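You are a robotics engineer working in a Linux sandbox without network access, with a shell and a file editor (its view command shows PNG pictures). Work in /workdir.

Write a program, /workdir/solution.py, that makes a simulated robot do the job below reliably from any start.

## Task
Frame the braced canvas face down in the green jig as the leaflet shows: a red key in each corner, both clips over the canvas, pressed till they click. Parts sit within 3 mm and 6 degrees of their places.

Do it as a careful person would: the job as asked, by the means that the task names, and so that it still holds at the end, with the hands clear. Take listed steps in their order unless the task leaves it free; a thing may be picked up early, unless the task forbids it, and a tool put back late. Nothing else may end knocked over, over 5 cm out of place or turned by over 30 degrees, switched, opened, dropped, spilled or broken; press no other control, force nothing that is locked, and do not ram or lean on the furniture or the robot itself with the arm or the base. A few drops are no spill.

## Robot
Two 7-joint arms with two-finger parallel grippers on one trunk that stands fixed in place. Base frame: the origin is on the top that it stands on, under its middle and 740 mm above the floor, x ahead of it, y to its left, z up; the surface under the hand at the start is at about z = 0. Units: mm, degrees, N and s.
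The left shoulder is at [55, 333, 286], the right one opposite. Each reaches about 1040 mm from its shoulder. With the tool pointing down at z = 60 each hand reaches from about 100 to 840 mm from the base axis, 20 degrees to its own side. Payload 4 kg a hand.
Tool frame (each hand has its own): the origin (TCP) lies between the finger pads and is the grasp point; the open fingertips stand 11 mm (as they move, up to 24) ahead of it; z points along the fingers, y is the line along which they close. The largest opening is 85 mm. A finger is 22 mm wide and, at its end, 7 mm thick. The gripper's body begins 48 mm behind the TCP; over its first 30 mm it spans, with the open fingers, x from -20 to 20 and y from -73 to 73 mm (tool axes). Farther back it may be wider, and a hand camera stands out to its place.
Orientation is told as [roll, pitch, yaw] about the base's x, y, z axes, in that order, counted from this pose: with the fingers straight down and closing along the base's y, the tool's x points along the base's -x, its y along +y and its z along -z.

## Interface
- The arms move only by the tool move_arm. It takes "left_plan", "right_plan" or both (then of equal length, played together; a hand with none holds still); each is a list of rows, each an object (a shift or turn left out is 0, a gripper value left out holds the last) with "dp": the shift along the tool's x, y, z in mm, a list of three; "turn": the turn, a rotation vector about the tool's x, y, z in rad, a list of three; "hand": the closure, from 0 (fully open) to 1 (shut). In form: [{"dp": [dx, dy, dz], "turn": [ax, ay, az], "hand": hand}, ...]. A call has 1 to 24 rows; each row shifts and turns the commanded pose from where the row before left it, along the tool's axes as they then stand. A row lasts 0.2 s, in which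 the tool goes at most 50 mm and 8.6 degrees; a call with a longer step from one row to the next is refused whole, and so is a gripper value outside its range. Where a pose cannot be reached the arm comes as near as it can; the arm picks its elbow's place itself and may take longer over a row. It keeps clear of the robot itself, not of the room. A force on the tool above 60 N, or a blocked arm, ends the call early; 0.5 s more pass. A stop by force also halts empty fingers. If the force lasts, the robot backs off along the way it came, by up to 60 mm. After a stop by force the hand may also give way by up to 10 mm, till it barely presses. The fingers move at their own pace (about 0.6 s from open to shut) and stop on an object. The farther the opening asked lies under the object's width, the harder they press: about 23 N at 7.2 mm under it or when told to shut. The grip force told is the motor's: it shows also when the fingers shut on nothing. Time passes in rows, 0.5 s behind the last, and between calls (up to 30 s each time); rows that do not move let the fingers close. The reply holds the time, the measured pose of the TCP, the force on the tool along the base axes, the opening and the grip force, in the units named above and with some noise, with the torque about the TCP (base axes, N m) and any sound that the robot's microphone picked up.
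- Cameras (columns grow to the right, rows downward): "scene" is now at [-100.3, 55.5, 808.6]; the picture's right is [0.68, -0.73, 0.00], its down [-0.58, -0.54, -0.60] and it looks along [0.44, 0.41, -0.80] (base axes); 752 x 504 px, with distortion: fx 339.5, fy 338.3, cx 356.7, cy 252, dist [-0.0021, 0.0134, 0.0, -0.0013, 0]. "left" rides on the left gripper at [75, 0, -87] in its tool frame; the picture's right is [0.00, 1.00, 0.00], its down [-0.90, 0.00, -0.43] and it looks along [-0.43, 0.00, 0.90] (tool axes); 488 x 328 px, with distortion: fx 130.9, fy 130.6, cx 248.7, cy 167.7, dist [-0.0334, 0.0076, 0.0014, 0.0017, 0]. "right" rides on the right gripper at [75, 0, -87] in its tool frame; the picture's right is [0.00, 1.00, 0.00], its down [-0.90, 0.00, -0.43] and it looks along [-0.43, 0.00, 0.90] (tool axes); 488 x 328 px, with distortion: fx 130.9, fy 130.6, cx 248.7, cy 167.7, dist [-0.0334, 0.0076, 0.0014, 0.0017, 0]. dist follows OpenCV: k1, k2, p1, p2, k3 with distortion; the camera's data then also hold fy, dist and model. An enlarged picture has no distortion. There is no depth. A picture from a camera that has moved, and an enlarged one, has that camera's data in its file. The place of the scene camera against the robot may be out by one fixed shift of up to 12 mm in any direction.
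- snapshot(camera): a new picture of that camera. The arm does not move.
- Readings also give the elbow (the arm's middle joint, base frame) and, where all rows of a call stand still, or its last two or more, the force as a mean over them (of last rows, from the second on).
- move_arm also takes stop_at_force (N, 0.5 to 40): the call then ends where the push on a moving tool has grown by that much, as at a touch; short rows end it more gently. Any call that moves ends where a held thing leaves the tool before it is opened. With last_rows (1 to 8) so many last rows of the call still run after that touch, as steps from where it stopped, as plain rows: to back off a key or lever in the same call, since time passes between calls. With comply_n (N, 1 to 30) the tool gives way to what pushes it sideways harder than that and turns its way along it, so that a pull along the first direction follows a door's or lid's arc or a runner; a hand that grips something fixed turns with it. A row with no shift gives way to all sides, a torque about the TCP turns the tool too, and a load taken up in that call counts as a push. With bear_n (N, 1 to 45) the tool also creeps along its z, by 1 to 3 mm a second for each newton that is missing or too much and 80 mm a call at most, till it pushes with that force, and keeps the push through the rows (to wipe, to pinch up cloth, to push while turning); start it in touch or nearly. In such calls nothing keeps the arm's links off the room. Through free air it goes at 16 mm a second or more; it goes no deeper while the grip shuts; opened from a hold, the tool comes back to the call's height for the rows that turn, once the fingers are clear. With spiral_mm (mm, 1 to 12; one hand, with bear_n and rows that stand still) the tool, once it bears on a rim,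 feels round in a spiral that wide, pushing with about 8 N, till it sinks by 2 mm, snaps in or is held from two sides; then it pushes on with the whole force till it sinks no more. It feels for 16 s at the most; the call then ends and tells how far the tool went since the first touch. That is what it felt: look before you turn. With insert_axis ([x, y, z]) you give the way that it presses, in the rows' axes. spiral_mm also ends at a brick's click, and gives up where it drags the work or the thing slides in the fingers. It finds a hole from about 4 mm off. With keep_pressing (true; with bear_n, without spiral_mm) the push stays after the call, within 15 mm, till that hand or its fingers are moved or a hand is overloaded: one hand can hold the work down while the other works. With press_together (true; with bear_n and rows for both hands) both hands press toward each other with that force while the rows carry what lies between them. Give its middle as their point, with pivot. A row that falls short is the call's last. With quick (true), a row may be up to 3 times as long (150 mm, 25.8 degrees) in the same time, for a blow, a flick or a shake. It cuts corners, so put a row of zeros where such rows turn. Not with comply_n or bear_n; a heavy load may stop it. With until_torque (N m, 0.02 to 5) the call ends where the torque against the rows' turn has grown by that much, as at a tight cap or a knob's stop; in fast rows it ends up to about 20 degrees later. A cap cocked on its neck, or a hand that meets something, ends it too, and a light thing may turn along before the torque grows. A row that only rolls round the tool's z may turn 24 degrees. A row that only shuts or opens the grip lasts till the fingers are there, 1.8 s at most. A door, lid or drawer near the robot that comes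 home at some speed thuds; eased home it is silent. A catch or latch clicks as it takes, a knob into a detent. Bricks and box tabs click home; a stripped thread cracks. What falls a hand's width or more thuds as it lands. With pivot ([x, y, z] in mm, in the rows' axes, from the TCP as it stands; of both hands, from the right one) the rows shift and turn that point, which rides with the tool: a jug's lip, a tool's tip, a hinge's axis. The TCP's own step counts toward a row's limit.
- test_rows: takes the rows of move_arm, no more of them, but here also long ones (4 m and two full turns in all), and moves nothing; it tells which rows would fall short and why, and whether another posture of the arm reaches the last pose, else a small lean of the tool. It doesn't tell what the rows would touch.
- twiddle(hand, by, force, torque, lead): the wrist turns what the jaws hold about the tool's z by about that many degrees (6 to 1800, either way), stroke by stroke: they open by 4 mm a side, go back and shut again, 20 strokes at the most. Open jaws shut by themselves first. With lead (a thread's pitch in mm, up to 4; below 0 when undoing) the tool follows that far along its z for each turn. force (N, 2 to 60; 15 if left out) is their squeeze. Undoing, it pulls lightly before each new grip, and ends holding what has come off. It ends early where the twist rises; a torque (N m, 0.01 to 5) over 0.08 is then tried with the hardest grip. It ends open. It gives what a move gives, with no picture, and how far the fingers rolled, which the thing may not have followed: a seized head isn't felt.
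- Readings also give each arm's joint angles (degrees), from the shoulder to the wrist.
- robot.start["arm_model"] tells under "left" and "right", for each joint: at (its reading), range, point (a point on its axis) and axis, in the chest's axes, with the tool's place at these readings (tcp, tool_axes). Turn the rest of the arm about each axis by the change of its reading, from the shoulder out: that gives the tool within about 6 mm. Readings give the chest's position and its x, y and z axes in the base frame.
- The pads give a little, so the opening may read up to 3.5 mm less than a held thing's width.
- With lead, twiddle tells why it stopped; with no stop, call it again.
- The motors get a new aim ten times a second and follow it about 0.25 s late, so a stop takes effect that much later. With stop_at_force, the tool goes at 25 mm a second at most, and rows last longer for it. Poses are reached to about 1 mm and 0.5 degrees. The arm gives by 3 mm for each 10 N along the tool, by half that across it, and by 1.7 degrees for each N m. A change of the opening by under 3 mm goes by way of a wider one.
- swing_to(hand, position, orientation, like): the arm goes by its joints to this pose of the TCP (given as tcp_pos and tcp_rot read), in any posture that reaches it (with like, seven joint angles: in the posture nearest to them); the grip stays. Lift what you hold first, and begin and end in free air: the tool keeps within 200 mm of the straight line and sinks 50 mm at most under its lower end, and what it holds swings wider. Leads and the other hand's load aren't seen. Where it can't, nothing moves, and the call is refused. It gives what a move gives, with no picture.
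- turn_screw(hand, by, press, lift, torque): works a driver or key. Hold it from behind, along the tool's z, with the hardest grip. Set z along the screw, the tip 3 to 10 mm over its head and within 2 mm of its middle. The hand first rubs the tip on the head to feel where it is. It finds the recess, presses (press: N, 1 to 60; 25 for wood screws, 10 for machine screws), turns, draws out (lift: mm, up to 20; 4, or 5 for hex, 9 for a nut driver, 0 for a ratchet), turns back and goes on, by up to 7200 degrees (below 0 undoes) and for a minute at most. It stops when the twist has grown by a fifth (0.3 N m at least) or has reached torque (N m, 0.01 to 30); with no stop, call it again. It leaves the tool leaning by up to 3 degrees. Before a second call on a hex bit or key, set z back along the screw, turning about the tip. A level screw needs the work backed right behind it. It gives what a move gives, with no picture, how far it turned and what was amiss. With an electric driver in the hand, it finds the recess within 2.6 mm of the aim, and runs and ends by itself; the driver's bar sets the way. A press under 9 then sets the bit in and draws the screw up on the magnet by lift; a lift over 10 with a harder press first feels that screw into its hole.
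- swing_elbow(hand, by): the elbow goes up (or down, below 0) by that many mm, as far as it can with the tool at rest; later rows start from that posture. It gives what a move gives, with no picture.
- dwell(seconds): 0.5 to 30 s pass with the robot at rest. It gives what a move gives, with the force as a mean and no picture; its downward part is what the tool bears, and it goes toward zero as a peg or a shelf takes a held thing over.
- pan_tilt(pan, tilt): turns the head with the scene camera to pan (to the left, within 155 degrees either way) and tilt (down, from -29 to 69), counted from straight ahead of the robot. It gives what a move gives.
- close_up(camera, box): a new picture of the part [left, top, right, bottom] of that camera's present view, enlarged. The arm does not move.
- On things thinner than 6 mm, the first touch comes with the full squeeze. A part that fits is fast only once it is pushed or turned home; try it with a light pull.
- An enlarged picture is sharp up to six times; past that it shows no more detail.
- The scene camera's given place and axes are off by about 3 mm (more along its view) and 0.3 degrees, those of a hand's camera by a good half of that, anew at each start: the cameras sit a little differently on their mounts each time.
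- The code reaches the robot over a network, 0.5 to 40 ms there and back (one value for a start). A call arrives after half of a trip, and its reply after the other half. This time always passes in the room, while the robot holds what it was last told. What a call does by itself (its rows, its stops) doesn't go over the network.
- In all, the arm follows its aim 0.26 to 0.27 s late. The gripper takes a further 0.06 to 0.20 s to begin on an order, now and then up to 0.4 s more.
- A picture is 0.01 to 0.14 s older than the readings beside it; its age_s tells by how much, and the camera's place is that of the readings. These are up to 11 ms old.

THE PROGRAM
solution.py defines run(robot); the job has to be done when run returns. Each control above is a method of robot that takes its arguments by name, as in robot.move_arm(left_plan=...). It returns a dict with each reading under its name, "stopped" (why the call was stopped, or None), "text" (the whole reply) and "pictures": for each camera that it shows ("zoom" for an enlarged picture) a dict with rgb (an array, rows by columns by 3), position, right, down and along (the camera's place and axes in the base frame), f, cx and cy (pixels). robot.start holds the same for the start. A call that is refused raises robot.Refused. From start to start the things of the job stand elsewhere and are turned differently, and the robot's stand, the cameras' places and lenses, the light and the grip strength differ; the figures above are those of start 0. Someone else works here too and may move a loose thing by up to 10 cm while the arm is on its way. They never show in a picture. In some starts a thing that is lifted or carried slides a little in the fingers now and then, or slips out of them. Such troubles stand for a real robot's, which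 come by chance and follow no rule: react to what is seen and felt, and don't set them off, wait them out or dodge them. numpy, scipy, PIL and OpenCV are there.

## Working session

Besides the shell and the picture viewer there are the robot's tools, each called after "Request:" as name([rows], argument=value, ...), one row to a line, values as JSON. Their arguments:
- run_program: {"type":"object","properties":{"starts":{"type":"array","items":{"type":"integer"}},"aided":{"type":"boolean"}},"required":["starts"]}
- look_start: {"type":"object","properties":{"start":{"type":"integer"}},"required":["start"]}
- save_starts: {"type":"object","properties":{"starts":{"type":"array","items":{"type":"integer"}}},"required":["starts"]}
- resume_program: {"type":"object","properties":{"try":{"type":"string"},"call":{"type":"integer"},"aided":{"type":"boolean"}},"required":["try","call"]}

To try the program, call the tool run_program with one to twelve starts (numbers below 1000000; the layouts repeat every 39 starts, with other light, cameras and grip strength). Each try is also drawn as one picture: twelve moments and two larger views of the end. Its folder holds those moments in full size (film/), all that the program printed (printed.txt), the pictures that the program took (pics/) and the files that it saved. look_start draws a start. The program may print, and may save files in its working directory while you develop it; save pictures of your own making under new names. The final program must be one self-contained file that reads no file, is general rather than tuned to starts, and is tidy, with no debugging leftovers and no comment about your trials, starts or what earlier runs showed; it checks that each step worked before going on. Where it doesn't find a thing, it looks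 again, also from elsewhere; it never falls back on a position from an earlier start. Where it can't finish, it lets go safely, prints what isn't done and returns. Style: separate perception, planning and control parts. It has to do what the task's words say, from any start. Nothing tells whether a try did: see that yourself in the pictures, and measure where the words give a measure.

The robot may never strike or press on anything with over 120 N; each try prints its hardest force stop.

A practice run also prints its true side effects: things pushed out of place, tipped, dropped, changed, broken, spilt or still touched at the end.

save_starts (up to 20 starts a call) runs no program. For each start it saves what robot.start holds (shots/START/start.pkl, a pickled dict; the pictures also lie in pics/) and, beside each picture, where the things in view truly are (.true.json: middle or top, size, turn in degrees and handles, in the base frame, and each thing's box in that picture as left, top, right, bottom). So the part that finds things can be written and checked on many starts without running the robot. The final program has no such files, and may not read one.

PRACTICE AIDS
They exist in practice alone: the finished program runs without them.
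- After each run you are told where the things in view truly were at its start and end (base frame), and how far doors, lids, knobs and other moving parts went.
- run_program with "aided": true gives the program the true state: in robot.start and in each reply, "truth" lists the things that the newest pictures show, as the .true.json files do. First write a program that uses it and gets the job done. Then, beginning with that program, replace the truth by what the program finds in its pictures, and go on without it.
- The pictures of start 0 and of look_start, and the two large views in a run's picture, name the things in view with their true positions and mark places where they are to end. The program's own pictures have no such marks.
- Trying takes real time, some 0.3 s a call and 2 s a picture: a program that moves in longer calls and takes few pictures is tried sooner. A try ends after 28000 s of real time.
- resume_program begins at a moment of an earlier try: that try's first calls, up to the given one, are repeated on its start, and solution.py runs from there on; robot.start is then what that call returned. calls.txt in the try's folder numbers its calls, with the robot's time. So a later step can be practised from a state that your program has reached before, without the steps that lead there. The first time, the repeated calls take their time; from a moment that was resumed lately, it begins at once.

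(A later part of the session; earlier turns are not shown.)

```bash
cd /workdir; cat src/77_mover.py
```

```text
# ======================================================================================
# Control, part 3: getting about, and keeping track of the table
# ======================================================================================

class Mover:
    """Takes one arm at a time where it is wanted, with the other one out of the way."""

    def __init__(self, rig, world):
        self.rig, self.world = rig, world
        self.planner = Planner(world, {arm.side: arm.chain for arm in rig.arms})
        self.resting = set()
        self.trails = {arm: [] for arm in rig.arms}     # the postures that each arm came through, the latest first

    def starts(self):
        return {arm.side: (arm.posture, 1.0 if arm in self.resting else 0.0) for arm in self.rig.arms}

    def travel(self, arm, posture):
        self.resting.discard(arm)
        for tries_left in (2, 1, 0):
            space = Space(self.world, arm.chain, self.rig.other(arm).body(), arm.opening, arm.load)
            route = space.route(arm.posture, posture, self.trails[arm], self.planner.random, detour=tries_left < 2)
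            if route is None:
                raise NoWay(f"the {arm.side} arm finds no free way")
            try:
                for waypoint in route:
                    self.trails[arm].insert(0, arm.posture)
                    arm.swing(waypoint)
                return
            except NoWay:
                if not tries_left:
                    arm.chain.refused.append(arm.chain.tools(posture)[0])
                    raise

    def rest(self, arm):
        if arm not in self.resting:
            self.travel(arm, self.planner.rest(arm.side))
            self.resting.add(arm)

    def go(self, arm, posture):
        self.rest(self.rig.other(arm))
        self.travel(arm, posture)

    def go_to_see(self, points, distance, afresh=False):
        """Brings the handier arm's camera before some points, afresh from another side; gives that arm, if any."""
        def is_new(side, posture):
            arm = self.rig.arm(side)
            return gap_between(arm.pose, arm.chain.tools(posture)[0])[1] > 50 * DEG

        options = []
        for side, (posture, first_cost) in self.starts().items():
            options += [(first_cost + cost, side, lookout)
                        for cost, lookout, _ in self.planner.lookouts(side, points, distance, posture)
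                        if not afresh or is_new(side, lookout)][:2]
        for _, side, posture in sorted(options, key=lambda option: option[0]):
            try:
                self.go(self.rig.arm(side), posture)
                return self.rig.arm(side)
            except NoWay:
                continue
        return None


class Search:
    """One search of the table, till no part of some kinds is missing."""

    def __init__(self, world, kinds, points, fallen):
        self.world, self.kinds, self.points, self.fallen = world, set(kinds), points, fallen
        self.unseen = points
        self.views = {}         # of each camera; those of two cameras do not agree well enough to be used together
        self.doubts = []        # (kind, fit) that a look from elsewhere has to settle
        self.settled = []

    def sweep(self, camera):
        """Looks at what the camera can see of the rest; tells whether the search is over."""
        world = self.world
        fresh, seen = camera.scan(self.unseen)
        points, self.unseen = self.unseen[seen], self.unseen[~seen]
        views = self.views[camera] = self.views.get(camera, []) + fresh
        for kind in filter(world.missing, SHAPES if fresh else ()):
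            tried, looks = [], 0
            for shape, pose in candidates(world, kind, views, points, self.fallen and kind in self.kinds):
                if not world.missing(kind) or looks == 6:
                    break
                if world.has_room(shape, pose) and not is_among(kind, pose, self.settled):
                    fit = suggested(shape, pose, views, world.things(near=place_of(pose), within=shape.radius + 40))
                    if fit and not is_among(shape, fit.pose, tried):
                        tried.append((shape, fit))
                        looks += self.identify(camera, kind, fit)
        return not any(map(world.missing, self.kinds))

    def identify(self, camera, kind, first):
        """Adds a candidate to the world if a closer look bears it out; tells whether that look was in vain."""
        world, shape, close = self.world, first.shape, []
        pose = world.settled(shape, first.pose) if first.pose[2, 3] else first.pose
        others = world.things(near=place_of(pose), within=shape.radius + 40)
        shapes = LIES[kind] if self.fallen else [shape]
        doubted = is_among(kind, pose, self.doubts)

        def new_part(views):
            fit = recognise(shapes, pose, views, others)
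            real = (fit and is_telling(world, fit) and not is_mirage(world, fit, views)
                    and world.has_room(fit.shape, fit.pose) and not world.has_twin(kind, fit.pose))
            return Part(kind, fit.shape, fit.pose) if real else None

        part = None if shape.small else new_part(self.views[camera])
        if part is None and not (camera.name == "scene" and doubted):
            close = camera.look_at(shape, pose, 10)
            part = new_part(close)
        if part:
            pushed = world.crowded_out(part.shape, part.pose)
            world.parts = [other for other in world.parts if other not in pushed] + [part]
            self.kinds.update(other.kind for other in pushed)
            return False
        if close and shape.small and (camera.name != "scene" or not suggested(shape, pose, close, others)):
            self.settled.append((kind, first))
        elif not doubted and (close or not shape.small):
            self.doubts.append((kind, first))
        return bool(close)

    def spots(self):
        """Crowds of points for a hand's camera to look at: likely finds, then doubts and what is unseen in turn."""
        visited = []
        for turn in itertools.count():
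            doubts = [(kind, fit) for kind, fit in self.doubts if self.world.missing(kind)
                      and self.world.has_room(fit.shape, fit.pose) and not is_among(kind, fit.pose, visited)]
            kind, fit = max(doubts, key=lambda doubt: doubt[1].score, default=(None, None))
            if fit and (fit.score > LIKELY_FIT or turn % 2 or not len(self.unseen)):
                visited.append((kind, fit))
                details = apply(fit.pose, [point for point, _ in fit.shape.details])
                self.unseen = np.vstack([self.unseen, self.points[cdist(self.points, details).min(1) < 60]])
                yield details
            elif not len(self.unseen):
                return
            else:
                crowd = self.unseen[self.world.thickest(self.unseen, 130)]
                yield crowd
                left = cdist(self.unseen, crowd).min(1) == 0
                if left.sum() > 0.8 * len(crowd):
                    self.unseen = self.unseen[~left]


def is_among(name, pose, known):
    """Whether one of the known (name, fit) lies at about this pose."""
    def is_like(fit):
        offset = place_of(pose) - place_of(fit.pose)
        return (norm(offset[:2]) < 12 and abs(offset[2]) < 4
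                and (fit.shape.small or fit.shape.gap_between(pose, fit.pose)[1] < 15 * DEG))
    return any(is_like(fit) for other, fit in known if other == name)


class Watcher:
    """Finds and measures things, and keeps the world up to date."""

    def __init__(self, rig, world, mover):
        self.rig, self.world, self.mover = rig, world, mover
        self.head = HeadCamera(rig, world)
        self.cameras = {arm: HandCamera(rig, world, arm) for arm in rig.arms}
        self.once_lost = set()      # the kinds of which a part may lie anyhow

    def wide_views(self):
        """Whole views of the head camera: as it stands, then with the elbows out of the way and from side to side."""
        yield self.head.zoom()
        for arm in self.rig.arms:
            arm.raise_elbow()
        yield self.head.zoom() if self.world.jig is None else self.head.face(apply(self.world.jig, (0, 200, 0)))
        for pan in (0, 35, -35):
            yield self.head.turn(pan, 55)

    def survey_room(self):
        """Finds the jig, the leaflet and the borders of the table before any hand moves."""
        world = self.world
        for view in self.wide_views():
            guess = guess_jig(view)
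            jig = find_jig(guess, self.head.look([(place_of(guess), JIG.radius)]))
            if jig is not None:
                self.head.correction = shifted(self.head.correction, -jig[2, 3] * UP)
                world.jig, view.pose = levelled(jig, 0), self.head.pose()
                world.leaflet = find_leaflet(world.jig, view)
            if world.leaflet is not None:
                break
        else:
            raise Trouble(f"the {'jig' if world.jig is None else 'leaflet'} is not in sight")
        view.occluders += world.leaflet_solids()
        for name, heading, nearest, farthest, along in BORDERS:
            distance = find_border(world.jig, [view], heading, nearest, farthest, along)
            if distance is None:
                other = self.head.face(apply(world.jig @ flat(0, 0, 0, heading), (nearest, 0, 0)))
                distance = find_border(world.jig, [view, other], heading, nearest, farthest, along) or nearest
            setattr(world, name, distance if name == "back" else -distance)

    def calibrate(self, arm):
        """Finds how a hand's camera sits on its mount by looking at the jig from three sides."""
        world, camera = self.world, self.cameras[arm]
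        points = [apply(world.jig, np.multiply(point, (0.6, 0.6, 1))) for point, _ in JIG.details]
        point = min(points, key=lambda point: abs(norm(point[:2] - arm.chain.shoulder[:2]) - 470))
        others = [solid for part in world.parts for solid in part.solids()]
        views, yaws, pose = [], [], world.jig
        for _ in range(3):
            lookouts = [(posture, yaw) for _, posture, yaw in self.mover.planner.lookouts(arm.side, point, 205, arm.posture)
                        if all(abs(wrap(yaw - used)) > 80 * DEG for used in yaws)]
            if not lookouts:
                break
            self.mover.go(arm, lookouts[0][0])
            yaws.append(lookouts[0][1])
            if not views:
                pose = locate(JIG, pose, [camera.zoom(camera.size / 2, 1.6)], 28, 3 * DEG, others).pose
            views += camera.look_at(JIG, pose)
        correction, fit = fit_mount(JIG, pose, views, others)
        if len(yaws) < 2 or fit.score < GOOD_FIT:
            raise Trouble(f"the {arm.side} hand's camera does not make out the jig")
        camera.correction = camera.correction @ correction
        if not any(camera.calibrated for camera in self.cameras.values()):
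            change = fit.pose @ inverse(world.jig)
            world.move_all(change)
            self.head.correction = change @ self.head.correction
        camera.calibrated = True

    def search(self, kinds, points, fallen=True, by_head=True):
        """Looks over these points of the table, from the head and then from the hands; tells whether that did."""
        world = self.world
        bare = np.all([body.distance(points + 5 * UP) > 5 for body in world.fixtures()], 0)
        search = Search(world, kinds, points[bare], fallen)
        if any(map(search.sweep, self.cameras_at_hand())):
            return True
        if by_head and len(search.unseen):
            self.head.face(search.unseen[world.thickest(search.unseen, 500)].mean(0))
            if search.sweep(self.head):
                return True
            for arm in self.rig.arms:
                self.mover.rest(arm)
            outside = search.unseen
            for _ in range(3):
                if search.sweep(self.head):
                    return True
                outlook = self.head.outlook()
                outside = outside[~outlook.contains(outlook.project(outside), 4)]
                if len(outside) < 6:
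                    break
                self.head.face(outside[world.thickest(outside, 500)].mean(0))
        self.calibrate_one()
        for spot in itertools.islice(search.spots(), 8 if by_head else 20):
            arm = self.mover.go_to_see(spot, 320)
            if arm and search.sweep(self.cameras[arm]):
                return True
        return False

    def calibrate_one(self):
        """The first hand's camera to be calibrated also tells where the jig is exactly."""
        def awkwardness(arm):
            return abs(norm(self.world.jig[:2, 3] - arm.chain.shoulder[:2]) - 430)
        if not any(camera.calibrated for camera in self.cameras.values()):
            self.calibrate(min(self.rig.arms, key=awkwardness))

    def cameras_at_hand(self):
        return [camera for arm, camera in self.cameras.items() if camera.calibrated and arm.pose[2, 3] < 300]

    def cameras_on(self, points):
        """Cameras that look at some points from one place after another."""
        yield from self.cameras_at_hand()
        for distance in (190, 260):
            arm = self.mover.go_to_see(points, distance, afresh=True)
            yield from [self.cameras[arm]] if arm else []
        for arm in self.rig.arms:
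            self.mover.rest(arm)
        self.head.face(points.mean(0))
        yield self.head

    def find(self, kind, near=None):
        """Searches about the spot where a part was lost, then the whole table, its places, and all from near by."""
        points = self.world.table_points()
        if near is not None:
            self.once_lost.add(kind)
            found = self.search([kind], points[norm(points[:, :2] - near[:2]) < 260])
        else:
            found = kind not in self.once_lost and self.search([kind], points, fallen=False)
        found = (found or self.search([kind], points) or self.find_in_place(kind)
                 or self.search([kind], points, by_head=False))
        for part, place in itertools.product(self.world.loose(kind), self.world.open_places(kind)):
            if self.world.in_place(part, place):
                part.place = place
        return found

    def find_in_place(self, kind):
        """Looks whether missing parts have fallen right into their places."""
        for place in self.world.open_places(kind):
            part = Part(kind, SHAPES[kind], self.world.seat(kind, place), place)
            if self.world.missing(kind) and self.inspect(part):
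                self.world.parts.append(replace(part, place=None))
        return not self.world.missing(kind)

    def measure(self, camera, part):
        """Measures a part from where a camera is; tells whether it shows the part."""
        reach = 16.0 if part.rough else 6.0
        others = self.world.things(part, place_of(part.pose), part.shape.radius + 40)
        shapes = sorted(LIES[part.kind], key=lambda shape: shape is not part.shape)
        views = camera.look_at(part.shape, part.pose, reach - 6, middle=True)
        fit = recognise(shapes if part.place is None else shapes[:1], part.pose, views, others, reach)
        if fit is None or part.place is None and is_mirage(self.world, fit, views, part):
            return False
        part.shape, part.pose, part.rough = fit.shape, fit.pose, False
        return True

    def shows(self, camera, part):
        """Whether a camera shows a part where it should be."""
        if part.kind == "key" and part.place is not None:
            return shows_key(part.pose, camera.look_at(part.shape, part.pose))
        return self.measure(camera, part)

    def inspect(self, part):
        """Whether a part is to be seen where it should be, if need be from elsewhere."""
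        details = apply(part.pose, [point for point, _ in part.shape.details])
        return any(self.shows(camera, part) for camera in self.cameras_on(details))

    def measure_load(self, arm):
        """Measures the part in the fingers, if it is in sight; tells whether nothing speaks against its pose."""
        load, shape = arm.load, arm.load.part.shape
        views = self.cameras[arm].look_at(shape, arm.pose @ load.in_tool, middle=True)
        if not Fit.judged(shape, arm.pose @ load.in_tool, views).detail_scores:
            return True
        fit = fit_in_hand(load, arm.pose, views)
        plain = min([fit.score] + fit.detail_scores) > FAIR_FIT
        if plain:
            load.in_tool = inverse(arm.pose) @ fit.pose
        return plain

    def measure_frame(self, arm, corners=QUADRANTS):
        """Measures the mouldings in the jig at some corners; gives the pictures."""
        world, camera = self.world, self.cameras[arm]
        spots = [(apply(world.jig, (sx * (FRAME_HALF[0] - 20), sy * (FRAME_HALF[1] - 20), FRAME_TOP)), 40) for sx, sy in corners]
        views = camera.look(spots)
        held = arm.load.part.shape.solids_at(arm.pose @ arm.load.in_tool) if arm.load else []
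        for part in world.fitted(*MOULDINGS):
            fit = refine(part.shape, part.pose, views, world.things(part) + held, slack=(1.0, 1.0, 0.002))
            if fit.score > GOOD_FIT and fit.detail_scores:
                part.pose = fit.pose
        return views
```

```bash
cd /workdir; cat src/80_job.py; cat src/40_recognition.py
```

```text
# ======================================================================================
# Control, part 4: taking parts and putting them down
# ======================================================================================

class Hands:
    """What an arm does with a part once it hovers over the part or over where the part is to go."""

    def __init__(self, world):
        self.world = world

    def approach(self, arm, part, tool, beyond=0.0):
        """Comes down to a tool pose at a part; tells whether the fingers met something."""
        arm.line(shifted(tool, 35 * UP), rest=0)
        touched = arm.line(shifted(tool, -beyond * UP), step=5, touch=6, rest=2)
        part.rough = True
        return touched

    def pick(self, arm, part, grasp, goal):
        if self.approach(arm, part, part.pose @ grasp.tool):
            raise Trouble(f"the fingers came down on something at a {part.kind}")
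        width = arm.grip()
        if not -4 < width - grasp.width < 2:
            arm.open_to(grasp.opening)
            raise Trouble(f"the fingers closed to {width:.0f} mm at a {part.kind}")
        self.world.parts.remove(part)
        arm.load = Load(part, grasp, held_pose(part, grasp, arm.pose), goal)
        arm.rise(lift_from(part.pose))

    def drag(self, arm, part, touch, shift):
        """Draws a part over the table under the closed fingertips."""
        if not self.approach(arm, part, part.pose @ touch.tool, beyond=12):
            raise Trouble(f"the fingers found no {part.kind} to draw along")
        arm.line(shifted(arm.aim, shift), step=5, bear_n=4, insert_axis=arm.downward)
        part.pose, arm.aim = shifted(part.pose, shift), arm.pose
        arm.rise(lift_from(part.pose) - 5)

    def poise(self, arm, pose):
        """Brings the held part exactly to a pose in free air; tells whether the way there was free."""
        if arm.line(arm.tool_for(shifted(pose, 3 * UP)), step=5, touch=8):
            return False
        arm.trim(arm.tool_for(pose))
        return True

    def lower(self, arm, pose, touch, beyond=14.0):
        """Lowers the held part toward a pose and beyond, till it bears; gives how far above the pose it stays."""
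        arm.line(arm.tool_for(shifted(pose, -beyond * UP)), step=1.6, touch=touch, rest=2)
        return (arm.pose @ arm.load.in_tool)[2, 3] - pose[2, 3]

    def let_go(self, arm, pose, place=None):
        part = arm.load.part
        if is_on_edge(part, pose):
            arm.trim(arm.pose)
            arm.sweep(sweep_from(pose), arm.opening + 6)
        else:
            arm.open_to(arm.opening + RELEASE_PLAY)
        part.pose, part.place, part.rough = pose, place, place is None
        self.world.parts.append(part)
        arm.load = None

    def set_down(self, arm, pose):
        if not arm.line(arm.tool_for(shifted(pose, 12 * UP)), step=5, touch=5):
            self.lower(arm, pose, 6, pose[2, 3] + 14)
        self.let_go(arm, pose)
        arm.rise(lift_from(pose))

    def insert(self, arm, seat):
        """Sets the held part into its place; tells whether it went in."""
        ways = {"long moulding": self.insert_long, "short moulding": self.insert_short, "key": self.insert_key,
                "canvas": self.insert_canvas, "clip": self.insert_clip}
        return ways[arm.load.part.kind](arm, seat)

    def insert_long(self, arm, seat):
        seat = seat @ flat(0, -0.3)
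        return self.poise(arm, shifted(seat, (BLOCK_HEIGHT + 2) * UP)) and self.lower(arm, seat, 14) < 3

    def insert_short(self, arm, seat):
        """Comes in from outside just over the jig's blocks, so that the mitres find each other."""
        seat = seat @ flat(0, -0.3)
        over = shifted(seat, (BLOCK_HEIGHT + 2.5) * UP)
        outside = over @ flat(0, -5)
        if not self.poise(arm, shifted(outside, 9 * UP)) or self.lower(arm, outside, 6, 0) > 3:
            return False
        arm.trim(arm.tool_for(over))
        return self.lower(arm, seat, 14) < 3

    def insert_key(self, arm, seat):
        """Takes a key into its pockets till the fingertips meet the frame."""
        tips = apply(arm.tool_for(seat), gripper_skin(round(arm.opening)))[:, 2].min()
        end = shifted(seat, (FRAME_TOP - tips) * UP)
        return self.poise(arm, shifted(seat, (POCKET_DEPTH + 1.5) * UP)) and self.lower(arm, end, 10, 5) < 1.8

    def insert_canvas(self, arm, seat):
        """If the canvas catches on the frame, the hand feels around for the opening."""
        depth = MOULDING_HEIGHT - LIP_HEIGHT
        if not self.poise(arm, shifted(seat, (depth + 1.5) * UP)):
            return False
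        return self.lower(arm, seat, 7) < 3 or self.feel_in(arm, seat, 8) < 3

    def insert_clip(self, arm, seat):
        arm.heard_click = False
        if not self.poise(arm, shifted(seat, (PIN_HEIGHT + 1.5) * UP)):
            return False
        return self.lower(arm, seat, 12) < 2 or arm.heard_click

    def feel_in(self, arm, seat, force):
        """Bears down on the held part and feels round till it sinks; gives how far above its place it stays."""
        arm.spiral(force, 4)
        return (arm.pose @ arm.load.in_tool)[2, 3] - seat[2, 3]

    def press(self, arm, point, force):
        """Presses down on a point with the closed fingertips; gives how far above it they stay."""
        tool = shifted(pads_over(rigid(turn=turn_of(arm.aim)), 0, 0, 0.5), point)
        arm.line(shifted(arm.aim, max(tool[2, 3] + 16 - arm.aim[2, 3], 0) * UP))
        arm.grip()
        arm.line(shifted(tool, 13 * UP), rest=0)
        arm.line(shifted(tool, -(force / 3 + 2) * UP), step=2.5, touch=force, rest=2)
        return arm.pose[2, 3] - tool[2, 3]

    def press_home(self, arm, part):
        """Presses a key down flush, or a clip till it clicks; gives by how much it still stands proud."""
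        top, proud = apply(part.pose, GRIPS[part.shape].top * UP), 0.0
        for force in {"key": (8, 25, 38), "clip": (25, 38)}.get(part.kind, ()):
            if part.kind == "clip" and arm.heard_click:
                return 0.0
            proud = self.press(arm, top, force)
            if proud < PROUD:
                break
        return proud


# ======================================================================================
# The job
# ======================================================================================

PROUD = 2.0         # how far over its place a key or clip may stay
VIEWING_GAP = 30.0  # the opening that lets a hand's camera see between the fingers
MOST_PARTS = 20     # counting those that have to be fitted again
MOST_STEPS = 50     # for one part
MOST_SETBACKS = 14


class Job:
    def __init__(self, robot):
        self.rig = Rig(robot)
        self.world = World([STAND] + [arm.chain.column() for arm in self.rig.arms])
        self.mover = Mover(self.rig, self.world)
        self.planner = self.mover.planner
        self.watcher = Watcher(self.rig, self.world, self.mover)
        self.hands = Hands(self.world)
        self.lost = None            # the kind of a part that is to be sought, and the spot where it was last
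        self.in_doubt = False       # whether the mouldings may have been pushed about

    def work(self):
        self.watcher.survey_room()
        self.persist(self.take_stock)
        for _ in range(MOST_PARTS):
            self.persist(self.advance)
            if not self.world.next_kind():
                self.persist(self.review)
            if not self.world.next_kind():
                return

    def persist(self, step):
        """Repeats a step till it tells that it is done, making good what goes wrong on the way."""
        setbacks = 0
        for _ in range(MOST_STEPS):
            try:
                self.recover()
                if step():
                    return
            except Trouble as trouble:
                setbacks += 1
                if setbacks > MOST_SETBACKS or isinstance(trouble, Hopeless):
                    raise
                print(f"Setback: {trouble}")
        raise Trouble("the work makes no headway")

    def recover(self):
        """Takes note of a part that has slipped out, and lifts the hands clear of the things."""
        for arm in self.rig.arms:
            if arm.load and not arm.holds():
                self.lost, arm.load = (arm.load.part.kind, place_of(arm.pose)), None
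            if arm.pose[2, 3] < HOVER:
                arm.aim = arm.pose
                arm.rise(HOVER + 25 - arm.pose[2, 3])

    def take_stock(self):
        self.watcher.search(PLACES, self.world.table_points(), fallen=False)
        self.watcher.calibrate_one()
        return True

    def advance(self):
        """Does the next thing toward fitting one more part; tells whether that is done."""
        kind = self.world.next_kind()
        holder = next((arm for arm in self.rig.arms if arm.load), None)
        if holder:
            return self.deliver(holder)
        if self.lost:
            lost, self.lost = self.lost, None
            self.watcher.find(*lost)
        elif self.in_doubt and not self.world.fitted("key"):
            self.review()
        elif kind and self.world.loose(kind):
            self.fetch(kind)
        elif kind and not self.watcher.find(kind) and not self.world.loose(kind):
            raise Hopeless(f"a {kind} is nowhere to be seen")
        return kind is None

    def forget(self, part):
        self.world.parts.remove(part)
        self.lost = part.kind, place_of(part.pose)

    def choose(self, kind):
        """The next transfer. Parts that have gone astray come first, as they may be in the way."""
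        parts, starts = self.world.loose(kind), self.mover.starts()
        for group in [[part] for part in parts if part.astray] + [[part for part in parts if not part.astray]]:
            transfer = group and self.planner.transfer(group, starts)
            if transfer:
                return transfer
        unsure = next((part for part in parts if part.rough), None)
        if unsure is None:
            raise Hopeless(f"no {kind} can be brought to its place")
        if not self.watcher.inspect(unsure):
            self.forget(unsure)
        raise Trouble(f"a {kind} cannot be taken where it seemed to lie")

    def fetch(self, kind):
        """Takes up a part, unless a look from above it calls for a new plan."""
        transfer = self.choose(kind)
        arm, part, grasp = self.rig.arm(transfer.side), transfer.part, transfer.grasp
        camera, shape, planned = self.watcher.cameras[arm], part.shape, part.pose
        if not camera.calibrated:
            self.watcher.calibrate(arm)
            return
        part.wear += 0.3
        arm.open_to(min(arm.opening, grasp.opening))
        self.mover.go(arm, transfer.posture)
        arm.open_to(VIEWING_GAP if grasp.opening < VIEWING_GAP and self.planner.is_clear(arm.pose, VIEWING_GAP)
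                    else grasp.opening)
        for other in self.world.parts:
            if other is not part and other.rough:
                if finger_room(planned @ grasp.tool, grasp.opening, other.solids()) < 15:
                    self.watcher.measure(camera, other)
        hidden = not camera.has_in_sight(shape, planned)
        if hidden and part.rough and self.watcher.inspect(part):
            return
        if part.rough if hidden else not self.watcher.measure(camera, part):
            self.forget(part)
            raise Trouble(f"a {kind} is not where it was seen")
        distance, angle = gap_between(planned, part.pose)
        if part.shape is shape and distance < 20 and angle < 12 * DEG:
            if self.planner.fingers_fit(part, part.pose, grasp.tool, grasp.opening):
                self.take(arm, transfer, planned)

    def take(self, arm, transfer, planned):
        part, grasp, goal = transfer.part, transfer.grasp, transfer.goal
        arm.open_to(grasp.opening)
        if grasp.width:
            self.hands.pick(arm, part, grasp, goal)
        else:
            self.hands.drag(arm, part, grasp, (place_of(goal.pose) - place_of(planned)) * (1, 1, 0))

    def deliver(self, arm):
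        """Brings the held part to its place or to a free spot; tells whether it is in its place."""
        load, part = arm.load, arm.load.part
        choice = self.planner.delivery(arm.side, load, arm.posture)
        if choice is None:
            raise Hopeless(f"there is nowhere to put the {part.kind}")
        load.goal, posture = choice
        try:
            self.mover.go(arm, posture)
        except NoWay:
            load.goal = None
            raise
        known = self.watcher.measure_load(arm)
        if load.goal.place is None:
            self.hands.set_down(arm, load.goal.pose)
            if part.pose[2, 3] > 0:     # it was turned up, and has fallen the rest of the way
                self.forget(part)
            return False
        if not known and part.wear < 1:     # after some tries, touch has to tell
            load.tries = 0
            raise Trouble(f"the {part.kind} does not sit in the fingers as it should")
        self.fit_in(arm, part, load.goal)
        return True

    def seat_for(self, arm, kind, goal):
        """The place of the held part, after a fresh look at the mouldings that it goes onto."""
        if kind in ("key", "clip"):
            x, y, _ = place_of(PLACES[kind][goal.place])
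            self.watcher.measure_frame(arm, [(sx, sy) for sx, sy in QUADRANTS if sx * x >= -1 and sy * y > 0])
        seat = self.world.seat(kind, goal.place)
        return seat @ flat(0, 0, 0, np.pi * round(yaw_of(inverse(seat) @ goal.pose) / np.pi))

    def fit_in(self, arm, part, goal):
        hover, seat = arm.aim, self.seat_for(arm, part.kind, goal)
        arm.load.tries -= 1
        if not self.hands.insert(arm, seat):
            self.in_doubt = True
            arm.rise(hover[2, 3] - arm.aim[2, 3])
            raise Trouble(f"a {part.kind} did not go into its place")
        self.in_doubt = False
        self.hands.let_go(arm, seat, goal.place)
        proud = self.hands.press_home(arm, part)
        arm.rise(hover[2, 3] - arm.aim[2, 3])
        if proud >= PROUD:
            part.pose, part.place, part.rough = shifted(seat, proud * UP), None, True
            raise Trouble(f"a {part.kind} stands {proud:.0f} mm proud of its place")
        self.check(part)
        if part.kind == "key" and not self.world.open_places("key"):
            self.mover.go_to_see(place_of(self.world.jig), 230)
            for camera in self.watcher.cameras_at_hand():
                self.watcher.measure_frame(camera.arm)

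    def check(self, part):
        """Looks at a part that was fitted. If it is not in its place, it counts as lost or loose again."""
        if not self.watcher.inspect(part):
            self.forget(part)
            raise Trouble(f"a {part.kind} is not in its place")
        if not self.world.in_place(part, part.place):
            part.place = None
            raise Trouble(f"a {part.kind} sits too far off its place")

    def review(self):
        """Looks over all that was fitted, but for mouldings that keys hold together."""
        self.mover.go_to_see(place_of(self.world.jig), 280)
        kinds = ("key", "canvas", "clip") if self.world.fitted("key") else PLACES
        for part in self.world.fitted(*kinds):
            self.check(part)
        self.in_doubt = False
        return True

    def wind_up(self):
        """Puts down what is still held, takes the hands clear, and tells what is not done."""
        for arm in self.rig.arms if self.world.back else ():
            try:
                self.recover()
                if arm.load:
                    arm.load.tries, arm.load.goal = 0, None
                    self.deliver(arm)
                self.mover.rest(arm)
            except Trouble as trouble:
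                print(f"The {arm.side} arm stays where it is: {trouble}")
        left = [f"{len(self.world.open_places(kind))} x {kind}" for kind in PLACES if self.world.open_places(kind)]
        print(f"Not fitted: {', '.join(left)}" if left else "The frame is finished.")


def run(robot):
    job = Job(robot)
    try:
        job.work()
    except Trouble as trouble:
        print(f"Giving up: {trouble}")
    job.wind_up()


# ======================================================================================
# Perception, part 4: finding the room and the parts in pictures
# ======================================================================================

GOOD_FIT = 0.5      # how well a thing's edges have to agree with the pictures
FAIR_FIT = 0.34     # and how well those of each of its details
LIKELY_FIT = 0.65   # above which a candidate is looked at before anything else
PLAIN_FIT = 0.75    # above which there is no need to try other shapes
LEDGES = (BOARD_TOP, BOARD_TOP + LIP_HEIGHT + CLOTH, BOARD_TOP + BLOCK_HEIGHT, FRAME_TOP)     # where a part may land

# The table's borders: direction from the jig, the stretch in which each is sought, and how far along it.
BORDERS = (("left", np.pi, 480, 800, (-350, 300)), ("back", np.pi / 2, 380, 600, (-580, 800)),
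           ("front", -np.pi / 2, 200, 700, (-600, 600)))


def guess_jig(view):
    """What looks most like the jig in a wide view of the head camera, its y axis pointing away from the robot."""
    (_, pose), = Chart(np.eye(4), (-100, -700), (900, 900), 4).matches(JIG, [view], 1)
    return pose if pose[:3, 1] @ place_of(pose) > 0 else pose @ flat(0, 0, 0, np.pi)


def find_jig(guess, views):
    """The jig's pose; its height tells by how much that of the camera is out."""
    fit = locate(JIG, guess, views, 10, 4 * DEG, height=12) if views else None
    return fit.pose if fit and fit.score > GOOD_FIT else None


def find_leaflet(jig, view):
    """The leaflet, which stands behind the jig."""
    fit = locate(STANDING_LEAFLET, jig @ flat(0, 190), [view], 160, 20 * DEG)
    in_sight = view.sees(apply(fit.pose, STANDING_LEAFLET.skin)).mean()
    return fit.pose if fit.score > GOOD_FIT and in_sight > 0.55 else None


def find_border(jig, views, heading, nearest, farthest, along):
    """How far from the jig, in a direction, the table ends at a wall or an edge; None if that is not in sight."""
    chart = Chart(jig @ flat(0, 0, 0, heading - np.pi / 2), (along[0], nearest), (along[1], farthest), 4)
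    edges = chart.edges(views, "any", 0, 1.0)
    seen = edges != 0
    strength = (-edges.real * seen).sum(1) / (seen.sum(1) + 20)
    return nearest + 4 * int(strength.argmax()) if strength.max() > 0.15 else None


def candidates(world, kind, views, points, fallen):
    """(shape, pose), the likeliest first, where the views suggest a part that is not known yet.

    A part that may have fallen is also sought toppled, and on top of the other things.
    """
    upright, found = SHAPES[kind], []
    cell, count, most, sag = (1.5, 100, 30, 4) if upright.small else (3, 40, 10, 14)
    layers = [(world.chart_over(points, upright.radius + 20, cell), 0.0)]
    if fallen and norm(points - place_of(world.jig)).min() < JIG.radius + upright.radius:
        layers += [(world.chart_over(JIG.corners_at(world.jig), 2 * upright.radius, cell), z) for z in LEDGES]
    for shape in LIES[kind] if fallen else [upright]:
        options = []
        for chart, z in layers:
            for score, pose in chart.matches(shape, views, 8 if z else count, z):
                score += 0.3 * colour_match(shape, pose, views) - 0.2 if shape.small else 0
                if score > 0.28:
                    options += [(score - 0.08 * is_astray(shape, rest), shape, rest)
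                                for rest in rests(world, shape, pose, fallen)
                                if abs(rest[2, 3] - z) < sag and world.has_room(shape, rest)
                                and not world.has_twin(kind, rest)
                                and (shape.cue != "gold" or gold_share(world, shape, rest, views) > 0.3)]
        found += sorted(options, key=lambda option: -option[0])[:most if shape is upright else most // 2]
    return [(shape, pose) for _, shape, pose in sorted(found, key=lambda option: -option[0])]


def rests(world, shape, pose, fallen):
    """How a part that is seen at a level pose may lie: on the table or, if it may have fallen, on other things."""
    on_things = [rest for rest in ([world.settled(shape, pose)] if fallen else []) if rest[2, 3] > 0]
    return on_things if pose[2, 3] else [pose] + on_things


def fit_near(shape, pose, views, others, reach):
    """The best fit near a pose. A part that lies level keeps its height, whatever the camera's may be out by."""
    tilted = pose[2, 2] < np.cos(0.5 * DEG)
    fit = locate(shape, pose, views, reach, shape.period / 2 if shape.small else reach / shape.radius, others,
                 height=0 if shape.small else 2, tilt=0.06 * tilted)
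    return fit if tilted else replace(fit, pose=levelled(fit.pose, pose[2, 3]))


def suggested(shape, pose, views, others):
    """The fit of a candidate, if the views make a closer look at it worth while."""
    if shape.small:
        fit = refine(shape, pose, views, others, reach=4)
        colour = colour_match(shape, fit.pose, views)
        return fit if min(fit.score, colour) > 0.3 or shape.cue == "red" and colour > 0.8 else None
    fit = fit_near(shape, pose, views, others, 16)
    return fit if fit.score > 0.45 and min(fit.detail_scores, default=1) > 0.25 else None


def is_sound(fit):
    """Whether the pictures bear out a fit, and each of its details that is in sight."""
    return len(fit.points) > 12 and fit.score > GOOD_FIT and min(fit.detail_scores, default=1) > FAIR_FIT


def is_plain(fit):
    return fit.score > PLAIN_FIT and min(fit.detail_scores, default=0) > LIKELY_FIT


def is_telling(world, fit):
    """Whether enough of a part is in sight to tell its kind. One end of a moulding does if the others are known."""
    if len(fit.detail_scores) >= min(len(fit.shape.details), 3):
        return True
    return fit.shape.cue == "gold" and is_plain(fit) and not all(map(world.missing, MOULDINGS))


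def merit(fit):
    """A fit's score, with credit for a moulding's pockets: little else tells it from one that lies on its back."""
    has_pockets = any(fit.shape is SHAPES[kind] for kind in MOULDINGS)
    return fit.score + 0.4 * has_pockets * np.mean(fit.detail_scores or [FAIR_FIT])


def recognise(shapes, pose, views, others=(), reach=8.0):
    """The fit of a part near the pose, if the views show one. The first of the shapes is the likeliest."""
    fits = []
    for shape in shapes if views else ():
        upright = shape in SHAPES.values()
        for yaw in (0,) if shape.small or upright and shape is shapes[0] else (0, np.pi):
            fits.append(fit_near(shape, pose @ flat(0, 0, 0, yaw), views, others, reach))
        if len(fits) == 1 and is_plain(fits[0]):
            break
    fit = max(fits, key=lambda fit: merit(fit) + 0.03 * (fit.shape is shapes[0]), default=None)
    return fit if fit and is_sound(fit) else None


def colours_at(points, views, others=()):
    """The colours at those of the points that are in sight."""
    return np.vstack([np.zeros((0, 3))] + [view.colours(points)[view.sees(points, 0, others)] for view in views])


def colour_match(shape, pose, views):
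    """From 0 to 1: how much of a key is red, or how much of a clip is grey and darker than what lies around it."""
    body = colours_at(apply(pose, shape.core), views) + 4
    if shape.cue == "red":
        return is_red(body).sum() / (len(body) + 1)
    ground = colours_at(apply(pose, shape.halo), views, [solid.grown(2) for solid in shape.solids_at(pose)]) + 4
    grey = body[body.max(1) < 1.55 * body.min(1)]
    return (1.06 * grey.sum(1)[:, None] < ground.sum(1)).sum() / (len(body) * len(ground) + 1)


def is_red(colours):
    """Red, or pink with glare; not gold, brown or grey."""
    r, g, b = np.moveaxis(colours, -1, 0)
    return r - g > np.maximum(0.13 * r, 3 * (g - b))


def is_gold(colours, white):
    """Gold, or as bright with glare as the picture gets."""
    r, g, b = colours.T
    return (g - b > 0.25 * (g + b + 8)) & (r > g) | (r > 0.93 * white[0]) & (g > 0.93 * white[1])


def gold_share(world, shape, pose, views, itself=None):
    """How much of a moulding's core looks gold, leaving out where known parts lie before or behind it."""
    line = [(x * shape.radius, y, 0) for x in np.linspace(-0.7, 0.7, 15) for y in (-5, 5)]
    core = apply(pose, shape.solids[0].corners.mean(0) + line)
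    known = [solid for part in world.parts if part is not itself and gap_between(part.pose, pose)[0] < 2.5 * shape.radius
             for solid in part.solids()]
    gold = []
    for view in views:
        seen = core[view.sees(core)]
        for solid in known if len(seen) else ():
            seen = seen[~solid.hides(2 * seen - view.eye, view.eye)]
        gold += list(is_gold(view.colours(seen), view.white)) if len(seen) else []
    return sum(gold) / (len(gold) + 2)


def shows_key(seat, views):
    """Whether there is red in both pockets of a key's place, and none about them."""
    def red_share(outline):
        red = is_red(colours_at(apply(seat, at_height(outline, KEY_HEIGHT)), views))
        return red.mean() if len(red) > len(outline) / 3 else np.nan
    wings = [red_share(circle(2, x, corners=12)) for x in (-6, 6)]
    return all(share > 0.5 for share in wings) and red_share(circle(1) * (15, 10)) < 0.12


def is_mirage(world, fit, views, itself=None):
    """Whether a fit only borrows its looks: from things of another colour, or from a key that sits in its place.

    Glare may take away a small part's colour, so plain edges make up for it. The less it is expected, the more it takes.
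    """
    if fit.shape.cue == "gold":
        as_known = itself and itself.shape is fit.shape and is_plain(fit)
        return not as_known and gold_share(world, fit.shape, fit.pose, views, itself) < 0.6
    needed = 0.6 if itself else 0.78 if is_astray(fit.shape, fit.pose) else 0.68
    if fit.shape.small and fit.score + 0.25 * colour_match(fit.shape, fit.pose, views) < needed:
        return True
    return fit.shape.cue == "red" and any(norm(key.pose[:2, 3] - fit.pose[:2, 3]) < 14 and shows_key(key.pose, views)
                                          for key in world.fitted("key"))


def fit_in_hand(load, tool, views):
    """Where a held part is; it may have slid down between the pads."""
    shape, pose = load.part.shape, tool @ load.in_tool
    twists = in_axes(tool, ALL_MOVES)
    slack = (0.7, 0.4, 1.0, 0.01, 0.01, 0.3 if shape is SHAPES["clip"] else 0.01)
    fits = [refine(shape, shifted(pose, -slide * UP), views, (), twists, slack, reach=9) for slide in (0, 5, 8, 11)]
    return max(fits, key=lambda fit: fit.score + 0.07 * (fit is fits[0]))
```

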